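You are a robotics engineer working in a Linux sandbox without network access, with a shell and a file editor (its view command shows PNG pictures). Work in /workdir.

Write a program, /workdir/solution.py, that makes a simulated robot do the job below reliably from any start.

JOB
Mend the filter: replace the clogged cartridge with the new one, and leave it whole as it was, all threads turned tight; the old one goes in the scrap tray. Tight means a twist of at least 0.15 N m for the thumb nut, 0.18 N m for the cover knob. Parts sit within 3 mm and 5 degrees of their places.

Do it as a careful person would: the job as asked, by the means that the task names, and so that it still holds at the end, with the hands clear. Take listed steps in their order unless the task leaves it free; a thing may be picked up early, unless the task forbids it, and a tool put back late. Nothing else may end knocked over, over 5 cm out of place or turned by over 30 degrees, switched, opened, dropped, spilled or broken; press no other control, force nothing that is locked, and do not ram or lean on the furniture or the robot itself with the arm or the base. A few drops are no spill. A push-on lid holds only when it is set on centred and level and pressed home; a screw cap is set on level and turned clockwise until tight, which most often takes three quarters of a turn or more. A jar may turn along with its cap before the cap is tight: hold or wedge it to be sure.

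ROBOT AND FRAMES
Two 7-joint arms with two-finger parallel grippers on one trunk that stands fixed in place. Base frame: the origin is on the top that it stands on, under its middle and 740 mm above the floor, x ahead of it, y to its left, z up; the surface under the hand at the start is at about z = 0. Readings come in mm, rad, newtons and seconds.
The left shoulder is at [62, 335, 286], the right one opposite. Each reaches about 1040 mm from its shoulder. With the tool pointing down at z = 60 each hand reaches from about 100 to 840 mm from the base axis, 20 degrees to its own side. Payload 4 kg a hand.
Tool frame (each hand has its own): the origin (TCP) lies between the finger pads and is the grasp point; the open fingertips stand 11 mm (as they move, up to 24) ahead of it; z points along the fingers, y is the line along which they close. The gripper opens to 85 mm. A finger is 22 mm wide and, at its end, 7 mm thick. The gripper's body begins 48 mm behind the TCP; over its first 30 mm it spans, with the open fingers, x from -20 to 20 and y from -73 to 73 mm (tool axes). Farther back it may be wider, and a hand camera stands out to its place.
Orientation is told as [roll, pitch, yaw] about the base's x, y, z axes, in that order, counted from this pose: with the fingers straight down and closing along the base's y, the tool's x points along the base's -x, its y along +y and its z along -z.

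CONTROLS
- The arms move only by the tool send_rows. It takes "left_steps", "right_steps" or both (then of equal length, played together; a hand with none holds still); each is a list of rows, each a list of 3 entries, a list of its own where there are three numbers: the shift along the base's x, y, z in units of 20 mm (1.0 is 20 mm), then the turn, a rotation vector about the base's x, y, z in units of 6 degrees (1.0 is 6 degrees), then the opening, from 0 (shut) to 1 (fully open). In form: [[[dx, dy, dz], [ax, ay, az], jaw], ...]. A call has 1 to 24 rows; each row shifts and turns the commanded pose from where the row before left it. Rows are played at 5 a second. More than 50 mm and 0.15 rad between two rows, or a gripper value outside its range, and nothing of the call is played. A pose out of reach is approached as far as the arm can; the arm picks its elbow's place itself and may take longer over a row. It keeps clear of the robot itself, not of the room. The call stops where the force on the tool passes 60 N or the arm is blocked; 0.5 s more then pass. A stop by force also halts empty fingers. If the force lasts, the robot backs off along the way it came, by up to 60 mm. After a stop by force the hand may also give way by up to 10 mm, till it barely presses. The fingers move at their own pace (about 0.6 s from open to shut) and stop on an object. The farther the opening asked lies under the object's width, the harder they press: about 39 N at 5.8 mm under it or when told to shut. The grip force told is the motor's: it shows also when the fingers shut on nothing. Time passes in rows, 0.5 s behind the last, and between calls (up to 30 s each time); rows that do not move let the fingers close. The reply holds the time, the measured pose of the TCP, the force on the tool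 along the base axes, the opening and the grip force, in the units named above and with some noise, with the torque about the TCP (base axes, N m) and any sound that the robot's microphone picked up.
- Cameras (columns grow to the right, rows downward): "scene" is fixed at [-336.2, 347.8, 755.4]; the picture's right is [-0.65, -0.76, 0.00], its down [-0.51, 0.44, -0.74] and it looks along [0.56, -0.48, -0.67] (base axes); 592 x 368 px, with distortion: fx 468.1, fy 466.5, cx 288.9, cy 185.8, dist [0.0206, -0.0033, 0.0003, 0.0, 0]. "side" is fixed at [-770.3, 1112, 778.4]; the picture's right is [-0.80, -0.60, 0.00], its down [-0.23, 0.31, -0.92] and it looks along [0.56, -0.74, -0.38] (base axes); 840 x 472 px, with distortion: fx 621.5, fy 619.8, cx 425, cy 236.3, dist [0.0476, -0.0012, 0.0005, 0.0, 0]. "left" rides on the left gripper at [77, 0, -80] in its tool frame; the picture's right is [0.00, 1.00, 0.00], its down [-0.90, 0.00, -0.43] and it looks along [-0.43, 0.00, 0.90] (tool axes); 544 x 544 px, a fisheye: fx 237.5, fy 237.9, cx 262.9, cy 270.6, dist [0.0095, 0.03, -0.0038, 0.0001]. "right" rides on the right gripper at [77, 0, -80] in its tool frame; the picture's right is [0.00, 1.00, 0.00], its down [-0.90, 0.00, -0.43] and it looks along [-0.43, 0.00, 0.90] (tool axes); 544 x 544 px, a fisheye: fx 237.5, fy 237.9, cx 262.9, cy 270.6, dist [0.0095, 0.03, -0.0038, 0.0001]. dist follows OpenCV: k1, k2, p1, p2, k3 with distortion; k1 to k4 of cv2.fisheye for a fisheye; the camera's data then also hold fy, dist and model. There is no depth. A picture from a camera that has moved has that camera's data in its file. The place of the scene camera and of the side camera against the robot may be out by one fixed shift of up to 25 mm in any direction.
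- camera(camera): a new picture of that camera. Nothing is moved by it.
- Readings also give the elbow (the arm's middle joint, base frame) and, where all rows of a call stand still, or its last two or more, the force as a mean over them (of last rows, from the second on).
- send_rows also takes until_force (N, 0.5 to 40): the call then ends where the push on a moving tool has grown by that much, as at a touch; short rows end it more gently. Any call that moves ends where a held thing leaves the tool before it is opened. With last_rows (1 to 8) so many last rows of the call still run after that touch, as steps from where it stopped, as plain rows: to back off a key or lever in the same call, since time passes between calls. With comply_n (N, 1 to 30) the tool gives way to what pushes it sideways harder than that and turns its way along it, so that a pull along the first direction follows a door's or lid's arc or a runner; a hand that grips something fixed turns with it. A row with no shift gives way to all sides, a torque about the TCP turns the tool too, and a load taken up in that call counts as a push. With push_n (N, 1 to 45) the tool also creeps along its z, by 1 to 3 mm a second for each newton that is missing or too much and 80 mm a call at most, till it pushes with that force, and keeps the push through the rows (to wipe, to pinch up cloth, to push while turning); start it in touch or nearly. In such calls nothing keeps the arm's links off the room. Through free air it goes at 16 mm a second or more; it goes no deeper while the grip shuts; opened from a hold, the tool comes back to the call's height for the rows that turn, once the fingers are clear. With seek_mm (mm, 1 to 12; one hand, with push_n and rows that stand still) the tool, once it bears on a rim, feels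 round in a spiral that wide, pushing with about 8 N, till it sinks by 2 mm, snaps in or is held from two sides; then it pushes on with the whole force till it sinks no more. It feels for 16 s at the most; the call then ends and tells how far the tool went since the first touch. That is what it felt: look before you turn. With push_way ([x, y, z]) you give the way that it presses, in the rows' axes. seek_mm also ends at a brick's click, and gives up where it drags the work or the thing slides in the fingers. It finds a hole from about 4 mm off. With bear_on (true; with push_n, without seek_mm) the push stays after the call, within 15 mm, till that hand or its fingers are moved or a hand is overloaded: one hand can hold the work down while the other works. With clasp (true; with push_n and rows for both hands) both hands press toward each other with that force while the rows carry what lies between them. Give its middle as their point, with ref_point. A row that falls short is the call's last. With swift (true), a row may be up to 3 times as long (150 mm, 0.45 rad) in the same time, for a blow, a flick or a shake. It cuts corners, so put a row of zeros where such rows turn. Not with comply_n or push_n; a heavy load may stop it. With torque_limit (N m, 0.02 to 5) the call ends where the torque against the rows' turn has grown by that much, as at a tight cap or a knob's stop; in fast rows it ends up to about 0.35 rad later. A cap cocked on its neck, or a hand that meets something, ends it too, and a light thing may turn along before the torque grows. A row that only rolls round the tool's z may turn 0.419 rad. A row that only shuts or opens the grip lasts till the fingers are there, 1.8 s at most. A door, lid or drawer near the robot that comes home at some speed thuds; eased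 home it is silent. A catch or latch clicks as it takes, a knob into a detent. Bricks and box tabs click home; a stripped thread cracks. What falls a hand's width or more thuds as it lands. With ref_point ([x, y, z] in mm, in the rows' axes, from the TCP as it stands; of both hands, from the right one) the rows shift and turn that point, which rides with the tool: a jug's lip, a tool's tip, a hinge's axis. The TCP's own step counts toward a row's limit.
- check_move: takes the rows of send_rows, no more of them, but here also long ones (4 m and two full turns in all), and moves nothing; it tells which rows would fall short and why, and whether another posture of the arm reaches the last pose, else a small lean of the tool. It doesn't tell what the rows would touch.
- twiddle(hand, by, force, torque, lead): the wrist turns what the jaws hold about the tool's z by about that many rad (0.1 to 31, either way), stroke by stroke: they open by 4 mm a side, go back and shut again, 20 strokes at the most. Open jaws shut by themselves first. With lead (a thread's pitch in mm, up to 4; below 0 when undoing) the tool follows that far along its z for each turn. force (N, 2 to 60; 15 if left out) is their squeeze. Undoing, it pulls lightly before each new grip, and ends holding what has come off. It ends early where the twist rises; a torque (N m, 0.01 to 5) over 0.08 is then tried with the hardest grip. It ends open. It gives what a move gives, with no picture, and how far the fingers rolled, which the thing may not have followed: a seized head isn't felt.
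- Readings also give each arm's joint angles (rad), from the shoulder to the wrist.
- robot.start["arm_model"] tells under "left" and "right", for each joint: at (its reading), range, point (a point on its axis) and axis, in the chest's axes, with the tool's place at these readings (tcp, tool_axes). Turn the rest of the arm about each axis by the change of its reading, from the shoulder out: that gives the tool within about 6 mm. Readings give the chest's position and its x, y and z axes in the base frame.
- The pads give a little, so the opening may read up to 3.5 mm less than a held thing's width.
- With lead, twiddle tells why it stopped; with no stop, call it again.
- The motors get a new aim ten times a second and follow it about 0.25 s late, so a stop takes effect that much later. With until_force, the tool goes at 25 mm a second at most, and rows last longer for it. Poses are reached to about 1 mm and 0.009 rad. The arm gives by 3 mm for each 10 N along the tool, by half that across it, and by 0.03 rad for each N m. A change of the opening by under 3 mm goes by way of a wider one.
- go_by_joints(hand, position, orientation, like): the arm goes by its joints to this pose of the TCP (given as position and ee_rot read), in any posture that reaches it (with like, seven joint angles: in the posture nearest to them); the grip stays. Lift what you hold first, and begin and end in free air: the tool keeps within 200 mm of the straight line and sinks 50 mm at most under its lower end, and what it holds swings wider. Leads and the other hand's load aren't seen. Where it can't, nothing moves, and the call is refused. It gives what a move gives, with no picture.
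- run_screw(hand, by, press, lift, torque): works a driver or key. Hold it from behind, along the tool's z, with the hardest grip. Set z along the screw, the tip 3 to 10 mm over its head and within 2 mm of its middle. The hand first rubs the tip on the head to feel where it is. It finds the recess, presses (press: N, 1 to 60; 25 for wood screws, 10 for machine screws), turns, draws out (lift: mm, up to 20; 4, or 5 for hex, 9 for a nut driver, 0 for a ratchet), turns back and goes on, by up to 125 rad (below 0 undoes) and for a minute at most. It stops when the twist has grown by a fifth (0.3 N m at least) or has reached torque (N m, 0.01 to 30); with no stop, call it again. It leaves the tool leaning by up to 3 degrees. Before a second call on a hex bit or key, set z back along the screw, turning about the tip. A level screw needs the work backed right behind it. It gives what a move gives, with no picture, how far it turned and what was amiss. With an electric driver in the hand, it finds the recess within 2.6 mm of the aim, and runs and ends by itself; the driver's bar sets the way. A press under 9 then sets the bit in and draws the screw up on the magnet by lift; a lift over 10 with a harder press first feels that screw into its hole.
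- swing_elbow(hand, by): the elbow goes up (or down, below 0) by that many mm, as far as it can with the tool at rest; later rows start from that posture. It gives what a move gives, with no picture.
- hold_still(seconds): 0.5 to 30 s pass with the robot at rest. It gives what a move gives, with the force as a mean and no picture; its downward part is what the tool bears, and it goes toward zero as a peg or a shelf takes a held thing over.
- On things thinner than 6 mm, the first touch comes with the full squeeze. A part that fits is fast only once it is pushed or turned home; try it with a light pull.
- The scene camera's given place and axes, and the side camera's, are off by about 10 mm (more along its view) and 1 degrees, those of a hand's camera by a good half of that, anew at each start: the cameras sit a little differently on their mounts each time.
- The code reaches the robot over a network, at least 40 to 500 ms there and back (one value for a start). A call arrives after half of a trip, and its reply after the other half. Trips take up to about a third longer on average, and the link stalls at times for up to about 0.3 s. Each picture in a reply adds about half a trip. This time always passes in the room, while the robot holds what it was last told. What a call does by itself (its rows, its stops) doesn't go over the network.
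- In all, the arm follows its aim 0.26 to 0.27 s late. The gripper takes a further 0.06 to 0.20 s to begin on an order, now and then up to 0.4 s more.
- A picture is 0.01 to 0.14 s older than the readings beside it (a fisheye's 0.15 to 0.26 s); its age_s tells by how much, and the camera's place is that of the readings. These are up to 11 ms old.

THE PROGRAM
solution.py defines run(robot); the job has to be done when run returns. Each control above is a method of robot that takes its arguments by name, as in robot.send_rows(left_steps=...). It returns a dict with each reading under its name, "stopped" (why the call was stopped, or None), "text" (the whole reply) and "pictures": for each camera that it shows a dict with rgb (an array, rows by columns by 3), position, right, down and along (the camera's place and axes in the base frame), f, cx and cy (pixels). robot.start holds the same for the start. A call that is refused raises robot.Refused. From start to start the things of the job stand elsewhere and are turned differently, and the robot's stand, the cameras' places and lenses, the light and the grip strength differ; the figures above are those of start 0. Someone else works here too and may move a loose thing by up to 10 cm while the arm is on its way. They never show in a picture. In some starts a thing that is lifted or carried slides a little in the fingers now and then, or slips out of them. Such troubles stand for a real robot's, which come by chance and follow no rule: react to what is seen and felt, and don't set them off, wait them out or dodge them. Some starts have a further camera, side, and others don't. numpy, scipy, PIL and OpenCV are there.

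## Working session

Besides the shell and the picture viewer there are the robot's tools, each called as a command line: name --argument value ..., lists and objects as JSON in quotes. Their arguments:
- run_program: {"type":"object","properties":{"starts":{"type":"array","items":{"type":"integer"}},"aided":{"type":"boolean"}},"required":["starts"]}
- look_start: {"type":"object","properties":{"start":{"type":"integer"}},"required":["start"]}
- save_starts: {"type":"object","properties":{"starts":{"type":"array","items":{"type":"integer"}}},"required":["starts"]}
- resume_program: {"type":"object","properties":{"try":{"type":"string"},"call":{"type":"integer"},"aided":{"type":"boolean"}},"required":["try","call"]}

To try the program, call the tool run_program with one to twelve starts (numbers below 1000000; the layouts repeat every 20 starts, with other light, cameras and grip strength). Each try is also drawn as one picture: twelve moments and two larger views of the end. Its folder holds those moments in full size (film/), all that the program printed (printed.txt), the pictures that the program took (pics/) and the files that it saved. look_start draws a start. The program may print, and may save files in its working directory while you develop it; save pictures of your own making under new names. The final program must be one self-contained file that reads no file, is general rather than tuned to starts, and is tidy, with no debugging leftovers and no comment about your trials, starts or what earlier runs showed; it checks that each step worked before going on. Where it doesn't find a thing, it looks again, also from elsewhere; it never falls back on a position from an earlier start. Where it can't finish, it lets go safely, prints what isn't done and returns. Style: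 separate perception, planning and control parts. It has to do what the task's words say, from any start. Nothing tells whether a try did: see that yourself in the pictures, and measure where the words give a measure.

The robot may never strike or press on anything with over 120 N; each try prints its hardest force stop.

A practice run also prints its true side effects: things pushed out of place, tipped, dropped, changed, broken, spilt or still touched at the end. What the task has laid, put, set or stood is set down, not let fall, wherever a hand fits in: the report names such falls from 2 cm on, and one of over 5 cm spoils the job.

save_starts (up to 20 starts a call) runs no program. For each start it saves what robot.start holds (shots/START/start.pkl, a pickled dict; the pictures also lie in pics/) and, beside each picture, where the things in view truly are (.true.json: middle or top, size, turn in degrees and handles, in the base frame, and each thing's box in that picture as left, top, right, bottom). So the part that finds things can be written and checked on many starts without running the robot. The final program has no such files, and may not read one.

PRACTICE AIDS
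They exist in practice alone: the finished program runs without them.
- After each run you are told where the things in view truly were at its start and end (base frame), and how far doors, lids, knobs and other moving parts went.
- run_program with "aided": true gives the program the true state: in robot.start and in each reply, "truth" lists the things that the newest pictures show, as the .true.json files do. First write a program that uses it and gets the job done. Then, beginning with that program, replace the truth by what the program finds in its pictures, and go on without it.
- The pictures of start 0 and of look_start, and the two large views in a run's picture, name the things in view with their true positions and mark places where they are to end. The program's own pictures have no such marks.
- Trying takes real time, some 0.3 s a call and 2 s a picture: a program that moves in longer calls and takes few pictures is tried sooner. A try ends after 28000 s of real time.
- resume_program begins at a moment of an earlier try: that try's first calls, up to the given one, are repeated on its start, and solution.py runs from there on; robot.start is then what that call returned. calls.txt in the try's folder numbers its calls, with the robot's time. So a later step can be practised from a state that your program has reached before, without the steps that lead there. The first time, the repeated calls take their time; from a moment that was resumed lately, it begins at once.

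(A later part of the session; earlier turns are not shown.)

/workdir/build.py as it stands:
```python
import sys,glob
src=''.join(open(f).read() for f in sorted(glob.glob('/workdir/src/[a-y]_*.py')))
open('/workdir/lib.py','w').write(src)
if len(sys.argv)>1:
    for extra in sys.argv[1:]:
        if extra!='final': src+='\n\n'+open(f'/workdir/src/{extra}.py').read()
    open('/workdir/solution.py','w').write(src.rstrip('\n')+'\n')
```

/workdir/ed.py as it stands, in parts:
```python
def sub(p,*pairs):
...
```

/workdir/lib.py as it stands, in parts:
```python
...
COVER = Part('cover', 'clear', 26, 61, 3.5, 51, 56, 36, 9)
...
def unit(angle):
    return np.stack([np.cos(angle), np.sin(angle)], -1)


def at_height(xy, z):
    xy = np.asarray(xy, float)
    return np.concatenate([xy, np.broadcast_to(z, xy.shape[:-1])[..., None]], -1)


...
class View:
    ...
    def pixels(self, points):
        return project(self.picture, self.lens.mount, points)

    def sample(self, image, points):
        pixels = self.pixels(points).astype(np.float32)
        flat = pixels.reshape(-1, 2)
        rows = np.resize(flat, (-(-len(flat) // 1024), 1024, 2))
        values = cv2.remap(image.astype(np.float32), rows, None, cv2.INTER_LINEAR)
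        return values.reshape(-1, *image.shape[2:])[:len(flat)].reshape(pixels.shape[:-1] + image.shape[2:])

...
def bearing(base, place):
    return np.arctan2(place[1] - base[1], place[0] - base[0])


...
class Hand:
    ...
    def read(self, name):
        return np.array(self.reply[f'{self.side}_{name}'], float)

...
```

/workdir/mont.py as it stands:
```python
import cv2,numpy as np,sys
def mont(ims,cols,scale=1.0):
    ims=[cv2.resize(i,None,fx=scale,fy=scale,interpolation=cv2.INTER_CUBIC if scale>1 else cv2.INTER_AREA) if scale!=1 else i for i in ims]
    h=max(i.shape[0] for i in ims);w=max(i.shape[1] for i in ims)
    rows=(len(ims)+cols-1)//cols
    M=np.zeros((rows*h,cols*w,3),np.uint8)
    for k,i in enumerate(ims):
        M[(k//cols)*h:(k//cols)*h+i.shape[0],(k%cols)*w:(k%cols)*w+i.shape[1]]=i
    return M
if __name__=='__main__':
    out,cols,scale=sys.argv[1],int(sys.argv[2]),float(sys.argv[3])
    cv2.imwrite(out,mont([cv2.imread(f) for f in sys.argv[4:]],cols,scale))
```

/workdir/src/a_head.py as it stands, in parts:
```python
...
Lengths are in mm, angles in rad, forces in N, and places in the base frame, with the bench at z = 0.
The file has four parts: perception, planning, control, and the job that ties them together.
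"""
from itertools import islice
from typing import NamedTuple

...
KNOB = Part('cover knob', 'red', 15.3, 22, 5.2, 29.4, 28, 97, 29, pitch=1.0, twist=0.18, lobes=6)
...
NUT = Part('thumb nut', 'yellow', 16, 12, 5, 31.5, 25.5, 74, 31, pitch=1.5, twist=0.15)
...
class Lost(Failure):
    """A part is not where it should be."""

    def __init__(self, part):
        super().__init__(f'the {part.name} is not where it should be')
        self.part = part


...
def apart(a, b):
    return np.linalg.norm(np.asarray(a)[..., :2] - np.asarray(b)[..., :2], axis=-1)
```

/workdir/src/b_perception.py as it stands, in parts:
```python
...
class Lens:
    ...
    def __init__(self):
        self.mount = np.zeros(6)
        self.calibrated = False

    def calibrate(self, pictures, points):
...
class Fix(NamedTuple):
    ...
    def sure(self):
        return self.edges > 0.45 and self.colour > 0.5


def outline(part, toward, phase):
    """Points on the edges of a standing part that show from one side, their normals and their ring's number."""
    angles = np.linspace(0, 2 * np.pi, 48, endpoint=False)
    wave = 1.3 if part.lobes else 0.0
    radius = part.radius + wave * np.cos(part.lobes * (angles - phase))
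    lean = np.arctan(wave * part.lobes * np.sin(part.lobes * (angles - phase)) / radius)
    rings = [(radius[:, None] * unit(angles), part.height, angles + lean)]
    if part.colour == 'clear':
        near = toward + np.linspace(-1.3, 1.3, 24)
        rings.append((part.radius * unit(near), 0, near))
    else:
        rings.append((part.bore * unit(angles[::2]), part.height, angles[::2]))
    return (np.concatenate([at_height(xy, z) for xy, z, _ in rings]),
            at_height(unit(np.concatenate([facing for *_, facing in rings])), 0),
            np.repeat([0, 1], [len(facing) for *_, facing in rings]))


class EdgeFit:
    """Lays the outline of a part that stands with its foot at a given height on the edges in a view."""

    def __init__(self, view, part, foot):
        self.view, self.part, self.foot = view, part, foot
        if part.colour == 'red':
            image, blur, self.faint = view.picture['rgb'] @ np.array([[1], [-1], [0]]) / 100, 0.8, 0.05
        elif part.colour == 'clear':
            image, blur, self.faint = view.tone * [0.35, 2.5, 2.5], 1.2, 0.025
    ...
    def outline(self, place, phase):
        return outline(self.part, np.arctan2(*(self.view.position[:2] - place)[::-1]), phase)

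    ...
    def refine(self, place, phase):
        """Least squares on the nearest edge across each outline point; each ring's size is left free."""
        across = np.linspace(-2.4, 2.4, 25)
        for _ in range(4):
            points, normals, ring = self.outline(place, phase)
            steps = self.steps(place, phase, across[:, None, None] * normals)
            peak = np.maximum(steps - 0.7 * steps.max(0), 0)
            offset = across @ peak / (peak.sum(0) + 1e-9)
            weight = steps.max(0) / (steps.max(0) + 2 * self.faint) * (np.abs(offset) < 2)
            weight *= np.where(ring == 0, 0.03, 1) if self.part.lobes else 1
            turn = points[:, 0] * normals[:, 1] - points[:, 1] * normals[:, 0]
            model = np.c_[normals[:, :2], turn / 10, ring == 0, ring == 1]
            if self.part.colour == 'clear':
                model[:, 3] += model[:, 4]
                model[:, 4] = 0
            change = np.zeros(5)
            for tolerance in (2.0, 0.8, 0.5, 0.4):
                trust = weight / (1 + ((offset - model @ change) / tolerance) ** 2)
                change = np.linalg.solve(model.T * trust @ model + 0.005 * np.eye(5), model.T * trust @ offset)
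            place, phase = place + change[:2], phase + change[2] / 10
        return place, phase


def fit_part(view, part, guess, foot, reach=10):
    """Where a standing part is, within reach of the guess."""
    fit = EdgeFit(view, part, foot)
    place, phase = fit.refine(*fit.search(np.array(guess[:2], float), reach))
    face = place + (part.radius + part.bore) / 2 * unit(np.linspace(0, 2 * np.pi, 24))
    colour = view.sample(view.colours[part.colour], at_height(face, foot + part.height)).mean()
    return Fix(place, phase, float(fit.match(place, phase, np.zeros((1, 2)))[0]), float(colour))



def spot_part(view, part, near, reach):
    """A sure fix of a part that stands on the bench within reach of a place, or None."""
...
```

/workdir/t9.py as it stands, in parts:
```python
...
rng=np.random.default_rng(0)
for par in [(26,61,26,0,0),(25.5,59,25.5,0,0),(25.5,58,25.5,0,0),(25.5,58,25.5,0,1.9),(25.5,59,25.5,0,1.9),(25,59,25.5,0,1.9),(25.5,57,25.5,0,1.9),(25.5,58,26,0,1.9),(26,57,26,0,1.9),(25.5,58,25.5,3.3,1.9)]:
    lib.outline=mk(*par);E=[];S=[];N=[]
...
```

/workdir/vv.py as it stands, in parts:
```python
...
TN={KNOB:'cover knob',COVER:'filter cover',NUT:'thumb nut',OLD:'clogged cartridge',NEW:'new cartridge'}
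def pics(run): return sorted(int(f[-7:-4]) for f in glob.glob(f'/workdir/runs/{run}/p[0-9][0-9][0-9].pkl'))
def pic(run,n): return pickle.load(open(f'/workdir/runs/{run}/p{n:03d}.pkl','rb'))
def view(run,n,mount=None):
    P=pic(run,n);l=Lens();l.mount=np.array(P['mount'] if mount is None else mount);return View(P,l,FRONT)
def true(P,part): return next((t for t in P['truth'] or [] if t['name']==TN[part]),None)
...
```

```bash
cd /workdir && cat > t10.py <<'E'
from vv import *
import lib
items=pickle.load(open('cover_items.pkl','rb'))
V=[view(*i) for i in items]
V=[v for v in V if np.linalg.norm(v.pixels(np.r_[true(v.picture,COVER)['centre'][:2],30.])-[263,300])<110]
print(len(V))
rs=np.arange(20,29.1,.5);print(rs)
for name,z,a0,span in(('top far',60,np.pi,1.6),('top near',60,0,1.2),('foot near',0,0,1.3),('foot far',0,np.pi,1.3)):
  for ch,w in (('light',[1,0,0]),('warm',[0,1,1])):
    P=[]
    for v in V:
        c=np.array(true(v.picture,COVER)['centre'][:2],float);a=bearing(c,v.position)+a0+np.linspace(-span,span,40)
        im=v.tone@np.array(w,float)
        s=v.sample(im,at_height(c+rs[:,None,None]*unit(a),z));P.append(np.median(s,1))
    P=np.array(P);print(name,ch,'mean',np.round(100*P.mean(0)).astype(int));print('     |d|',np.round(1000*abs(np.gradient(P,axis=1)).mean(0)).astype(int))
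E
python3 t10.py
```

```text
21
[20.  20.5 21.  21.5 22.  22.5 23.  23.5 24.  24.5 25.  25.5 26.  26.5
 27.  27.5 28.  28.5 29. ]
top far light mean [-3 -2 -2 -2 -2 -3 -3 -4 -4 -4 -3 -2 -1  0  0  0  0  0  0]
     |d| [10  8  4  4  7  9  9  9  9 12 15 13  9  6  3  2  2  2  2]
top far warm mean [-17 -16 -15 -14 -13 -12 -11 -10  -9  -8  -6  -5  -3  -2  -1  -1  -1  -1
  -1]
     |d| [13 12 10  8  7  8  9 11 14 16 16 15 12  9  6  3  2  1  1]
top near light mean [ -6  -6  -6  -6  -6  -7  -7  -9 -10 -11 -12 -13 -12 -12 -12 -11 -11 -10
  -9]
     |d| [ 2  3  5  7  9 10 10 13 13 13 10  8  9  9 10  8  8  9  9]
top near warm mean [-15 -15 -15 -15 -15 -15 -15 -14 -14 -14 -13 -13 -13 -13 -13 -13 -13 -13
 -13]
     |d| [1 1 1 2 3 4 5 5 4 3 3 3 2 2 2 2 1 1 1]
foot near light mean [-15 -14 -14 -13 -11 -10  -8  -7  -6  -5  -5  -5  -5  -6  -7  -7  -7  -8
  -7]
     |d| [ 6  7  9 11 14 15 15 14 10  6  4  4  5  6  6  7  6  4  4]
foot near warm mean [-14 -14 -14 -14 -14 -14 -14 -13 -13 -12 -11 -10  -8  -7  -6  -4  -3  -2
  -1]
     |d| [ 1  1  1  1  1  2  4  6  7  9 11 12 13 14 15 14 12 10  8]
foot far light mean [ -5  -5  -5  -6  -6  -6  -7  -8  -8  -8  -8  -8  -8  -8  -9 -10 -10 -11
 -10]
     |d| [5 4 3 4 6 7 8 8 5 4 3 3 3 4 6 7 5 4 4]
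foot far warm mean [-15 -15 -15 -16 -16 -17 -17 -18 -19 -19 -20 -20 -21 -21 -22 -22 -22 -23
 -23]
     |d| [2 2 3 4 6 7 7 7 6 5 4 4 4 4 4 4 3 2 2]
```

```bash
cd /workdir && python3 - <<'E'
s=open('t9.py').read()
a=s.index('for par in');b=s.index(':\n',a)
s=s[:a]+'V=[v for v in V if np.linalg.norm(v.pixels(np.r_[true(v.picture,COVER)["centre"][:2],30.])-[263,300])<110]\nfor par in [(26,61,26,0,0),(24.5,61,26,0,0),(24.5,61,26.5,0,0),(24.5,61,26.5,0,1.9),(25.5,58,26.5,0,1.9),(25.5,58,26.5,3.3,1.9),(25.5,58,26.5,3.3,0),(24.5,61,26.5,3.3,0),(24.5,61,26.5,3.3,1.9),(26,56,26,0,1.9),(26,56,26,0,0)]'+s[b:]
open('t9.py','w').write(s)
E
python3 t9.py
```

```text
(26, 61, 26, 0, 0) toward 1.77+-0.57 side -0.02+-0.58 max 3.7 edges min 0.45 med 0.55
(24.5, 61, 26, 0, 0) toward 0.99+-0.67 side 0.04+-0.54 max 3.2 edges min 0.47 med 0.57
(24.5, 61, 26.5, 0, 0) toward 0.66+-0.60 side 0.04+-0.53 max 2.6 edges min 0.47 med 0.57
(24.5, 61, 26.5, 0, 1.9) toward 0.63+-0.64 side 0.02+-0.52 max 2.8 edges min 0.51 med 0.62
(25.5, 58, 26.5, 0, 1.9) toward 0.27+-0.83 side 0.03+-0.55 max 2.9 edges min 0.50 med 0.62
(25.5, 58, 26.5, 3.3, 1.9) toward 0.16+-0.69 side 0.05+-0.53 max 2.3 edges min 0.49 med 0.61
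(25.5, 58, 26.5, 3.3, 0) toward 0.17+-0.68 side 0.06+-0.54 max 2.3 edges min 0.46 med 0.57
(24.5, 61, 26.5, 3.3, 0) toward 0.54+-0.51 side 0.06+-0.52 max 2.1 edges min 0.46 med 0.57
(24.5, 61, 26.5, 3.3, 1.9) toward 0.53+-0.54 side 0.04+-0.51 max 2.3 edges min 0.49 med 0.61
(26, 56, 26, 0, 1.9) toward 0.33+-1.00 side 0.02+-0.57 max 3.2 edges min 0.49 med 0.61
(26, 56, 26, 0, 0) toward 0.26+-1.03 side 0.02+-0.58 max 3.2 edges min 0.45 med 0.56
```

```bash
cd /workdir && cp -r src src_v1 && python3 - <<'E'
from ed import sub
sub('a_head.py',
('The file has four parts: perception, planning, control, and the job that ties them together.',
 'The file has five parts: perception, planning, control of an arm, handling with both arms, and the job.'),
('from itertools import islice\n','from functools import partial\nfrom itertools import islice\n'),
('''    """A part is not where it should be."""

    def __init__(self, part):
        super().__init__(f'the {part.name} is not where it should be')
        self.part = part
''','''    """A part has slipped out of the fingers, or is not where it should be."""

    def __init__(self, part, place):
        super().__init__(f'the {part.name} was lost')
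        self.part, self.place = part, np.array(place[:2])
'''))
sub('b_perception.py',
("        self.mount = np.zeros(6)\n        self.calibrated = False\n","        self.mount = np.zeros(6)\n"),
("return self.edges > 0.45 and","return self.edges > 0.42 and"),
(("    angles = np.linspace(0, 2 * np.pi, 48, endpoint=False)\n    wave","class EdgeFit:"),
'''    angles = np.linspace(0, 2 * np.pi, 48, endpoint=False)
    if part.colour == 'clear':
        far, near = toward + np.pi + np.linspace(-1.9, 1.9, 36), toward + np.linspace(-1.3, 1.3, 24)
        rings = [((part.radius - 1.8) * unit(far), part.height, far), ((part.radius + 0.7) * unit(near), 0, near),
                 (part.bore * unit(angles[::4]), part.height, angles[::4])]
    else:
        wave = 1.3 if part.lobes else 0.0
        radius = part.radius + wave * np.cos(part.lobes * (angles - phase))
        lean = np.arctan(wave * part.lobes * np.sin(part.lobes * (angles - phase)) / radius)
        rings = [(radius[:, None] * unit(angles), part.height, angles + lean),
                 (part.bore * unit(angles[::2]), part.height, angles[::2])]
    facing = np.concatenate([facing for *_, facing in rings])
    is_bore = np.arange(len(facing)) >= len(facing) - len(rings[-1][2])
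    return np.concatenate([at_height(xy, z) for xy, z, _ in rings]), at_height(unit(facing), 0), is_bore


'''),
("their normals and their ring's number.","their normals, and which are the bore's."),
("each ring's size is left free.","the sizes of rim and bore are left free."),
("points, normals, ring = self.outline(place, phase)","points, normals, is_bore = self.outline(place, phase)"),
("np.where(ring == 0, 0.03, 1)","np.where(is_bore, 1, 0.03)"),
('''turn / 10, ring == 0, ring == 1]
            if self.part.colour == 'clear':
                model[:, 3] += model[:, 4]
                model[:, 4] = 0
''','''turn / 10, ~is_bore, is_bore]
'''),
("float(colour))\n\n\n\n","float(colour))\n\n\n"),
)
E
cat ed.py; python3 build.py dev; cat > t11.py <<'E'
from vv import *
items=pickle.load(open('cover_items.pkl','rb'))
E=[];S=[]
for i in items:
    v=view(*i);c=np.array(true(v.picture,COVER)['centre'][:2],float)
    if np.linalg.norm(v.pixels(np.r_[c,30.])-[263,300])>110: continue
    f=fit_part(v,COVER,c+3,0);w=unit(bearing(c,v.position));e=f.place-c;E.append([e@w,np.cross([*w,0],[*e,0])[2]]);S.append(f.edges)
E=np.array(E);print(E.mean(0),E.std(0),min(S))
# on the stud: each part, present or not
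for run in ['016_start40']+['019_start%d'%s for s in (41,43,44,45,46)]:
    for n in pics(run):
        P=pic(run,n);T={p:true(P,p) for p in TN}
        stud=np.array(true(pic(run,pics(run)[3]),KNOB)['centre'][:2],float)
        if not 70<apart(P['position'],stud)<84 or not 225<P['position'][2]<285: continue
        on=[p for p in TN if T[p] and apart(T[p]['centre'],stud)<4]
        if any(T[p]['foot_top_z'][0]>110 for p in on) or KNOB in on: continue
        v=view(run,n);f=fit_part(v,COVER,stud,36,5);g=fit_part(v,KNOB,stud,103,5);h=fit_part(v,NUT,stud,83,5)
        print(run,n,''.join(p.name[:3]+' ' for p in on).ljust(14),'cover e%.2f c%.2f d%.1f | knob e%.2f c%.2f | nut83 e%.2f c%.2f d%.1f'%(f.edges,f.colour,apart(f.place,stud),g.edges,g.colour,h.edges,h.colour,apart(h.place,stud)))
E
python3 t11.py
```

```text
def sub(p,*pairs):
    p='/workdir/src/'+p;s=open(p).read()
    for a,b in pairs:
        if isinstance(a,tuple):
            i=s.index(a[0]);j=s.index(a[1],i) if a[1] else len(s);s=s[:i]+b+s[j:]
        else:
            assert s.count(a)==1,(a,s.count(a));s=s.replace(a,b)
    open(p,'w').write(s)
[0.32175927 0.03733125] [0.5624036  0.53074363] 0.49528207746407876
016_start40 144 cov thu clo    cover e0.72 c0.59 d0.9 | knob e0.22 c0.00 | nut83 e0.61 c0.40 d5.0
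016_start40 165 thu clo        cover e0.68 c0.21 d8.6 | knob e0.14 c0.00 | nut83 e0.72 c0.90 d6.4
016_start40 250 clo            cover e0.57 c0.52 d4.3 | knob e0.18 c0.00 | nut83 e0.69 c0.14 d9.4
016_start40 320 new            cover e0.64 c0.92 d8.1 | knob e0.14 c0.00 | nut83 e0.46 c0.00 d4.9
016_start40 433 thu new        cover e0.64 c0.20 d7.4 | knob e0.12 c0.00 | nut83 e0.75 c0.91 d5.6
016_start40 458 cov thu new    cover e0.73 c0.61 d0.6 | knob e0.17 c0.00 | nut83 e0.65 c0.44 d5.0
019_start41 146 cov thu clo    cover e0.80 c0.49 d1.5 | knob e0.19 c0.00 | nut83 e0.70 c0.86 d5.7
019_start41 166 thu clo        cover e0.67 c0.07 d4.8 | knob e0.19 c0.00 | nut83 e0.78 c0.92 d6.4
019_start41 237 clo            cover e0.68 c0.21 d3.6 | knob e0.21 c0.00 | nut83 e0.62 c0.00 d7.0
019_start41 366 new            cover e0.66 c0.06 d7.7 | knob e0.16 c0.00 | nut83 e0.55 c0.00 d6.5
019_start41 461 thu new        cover e0.65 c0.06 d5.5 | knob e0.13 c0.00 | nut83 e0.80 c0.92 d6.4
019_start41 492 cov thu new    cover e0.80 c0.49 d1.0 | knob e0.20 c0.00 | nut83 e0.70 c0.86 d5.4
019_start43 139 cov thu clo    cover e0.73 c0.49 d2.3 | knob e0.18 c0.00 | nut83 e0.64 c0.61 d5.8
019_start43 150 thu clo        cover e0.47 c0.00 d5.1 | knob e0.06 c0.00 | nut83 e0.69 c0.91 d5.5
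019_start43 160 thu clo        cover e0.68 c0.10 d9.6 | knob e0.11 c0.00 | nut83 e0.72 c0.90 d6.8
019_start43 237 clo            cover e0.65 c0.30 d8.3 | knob e0.15 c0.00 | nut83 e0.69 c0.20 d8.1
019_start43 279 new            cover e0.62 c0.75 d8.8 | knob e0.12 c0.00 | nut83 e0.54 c0.00 d7.4
019_start43 372 thu new        cover e0.67 c0.16 d9.6 | knob e0.12 c0.00 | nut83 e0.73 c0.89 d6.4
019_start43 396 cov thu new    cover e0.73 c0.49 d2.2 | knob e0.21 c0.00 | nut83 e0.63 c0.58 d5.6
019_start44 141 cov thu clo    cover e0.82 c0.50 d1.2 | knob e0.22 c0.00 | nut83 e0.73 c0.88 d5.0
019_start44 161 thu clo        cover e0.71 c0.10 d9.0 | knob e0.15 c0.00 | nut83 e0.79 c0.91 d6.0
019_start44 232 clo            cover e0.68 c0.19 d9.7 | knob e0.17 c0.00 | nut83 e0.61 c0.01 d3.0
019_start44 309 new            cover e0.62 c0.67 d9.7 | knob e0.14 c0.00 | nut83 e0.54 c0.00 d2.3
019_start44 398 thu new        cover e0.70 c0.11 d7.4 | knob e0.15 c0.00 | nut83 e0.80 c0.91 d5.6
019_start44 423 cov thu new    cover e0.81 c0.49 d1.6 | knob e0.21 c0.00 | nut83 e0.73 c0.88 d4.9
019_start45 141 cov thu clo    cover e0.76 c0.48 d1.2 | knob e0.20 c0.00 | nut83 e0.66 c0.70 d5.5
019_start45 161 thu clo        cover e0.66 c0.17 d8.5 | knob e0.12 c0.00 | nut83 e0.71 c0.90 d6.5
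019_start45 239 clo            cover e0.65 c0.33 d8.2 | knob e0.12 c0.00 | nut83 e0.68 c0.14 d8.6
019_start45 288 new            cover e0.58 c0.89 d7.2 | knob e0.10 c0.00 | nut83 e0.67 c0.00 d8.2
019_start45 419 thu new        cover e0.65 c0.22 d7.7 | knob e0.11 c0.00 | nut83 e0.73 c0.90 d5.7
019_start45 450 cov thu new    cover e0.76 c0.49 d2.1 | knob e0.22 c0.00 | nut83 e0.66 c0.68 d4.4
019_start46 151 cov thu clo    cover e0.78 c0.19 d1.7 | knob e0.14 c0.00 | nut83 e0.70 c0.90 d5.7
019_start46 171 thu clo        cover e0.58 c0.02 d7.1 | knob e0.11 c0.00 | nut83 e0.73 c0.92 d7.3
019_start46 243 clo            cover e0.60 c0.27 d7.2 | knob e0.14 c0.00 | nut83 e0.59 c0.01 d7.1
019_start46 327 new            cover e0.66 c0.81 d8.7 | knob e0.09 c0.00 | nut83 e0.53 c0.00 d6.3
019_start46 421 thu new        cover e0.59 c0.17 d6.4 | knob e0.11 c0.00 | nut83 e0.76 c0.92 d6.9
019_start46 445 cov thu new    cover e0.78 c0.20 d1.2 | knob e0.12 c0.00 | nut83 e0.69 c0.90 d5.7
```

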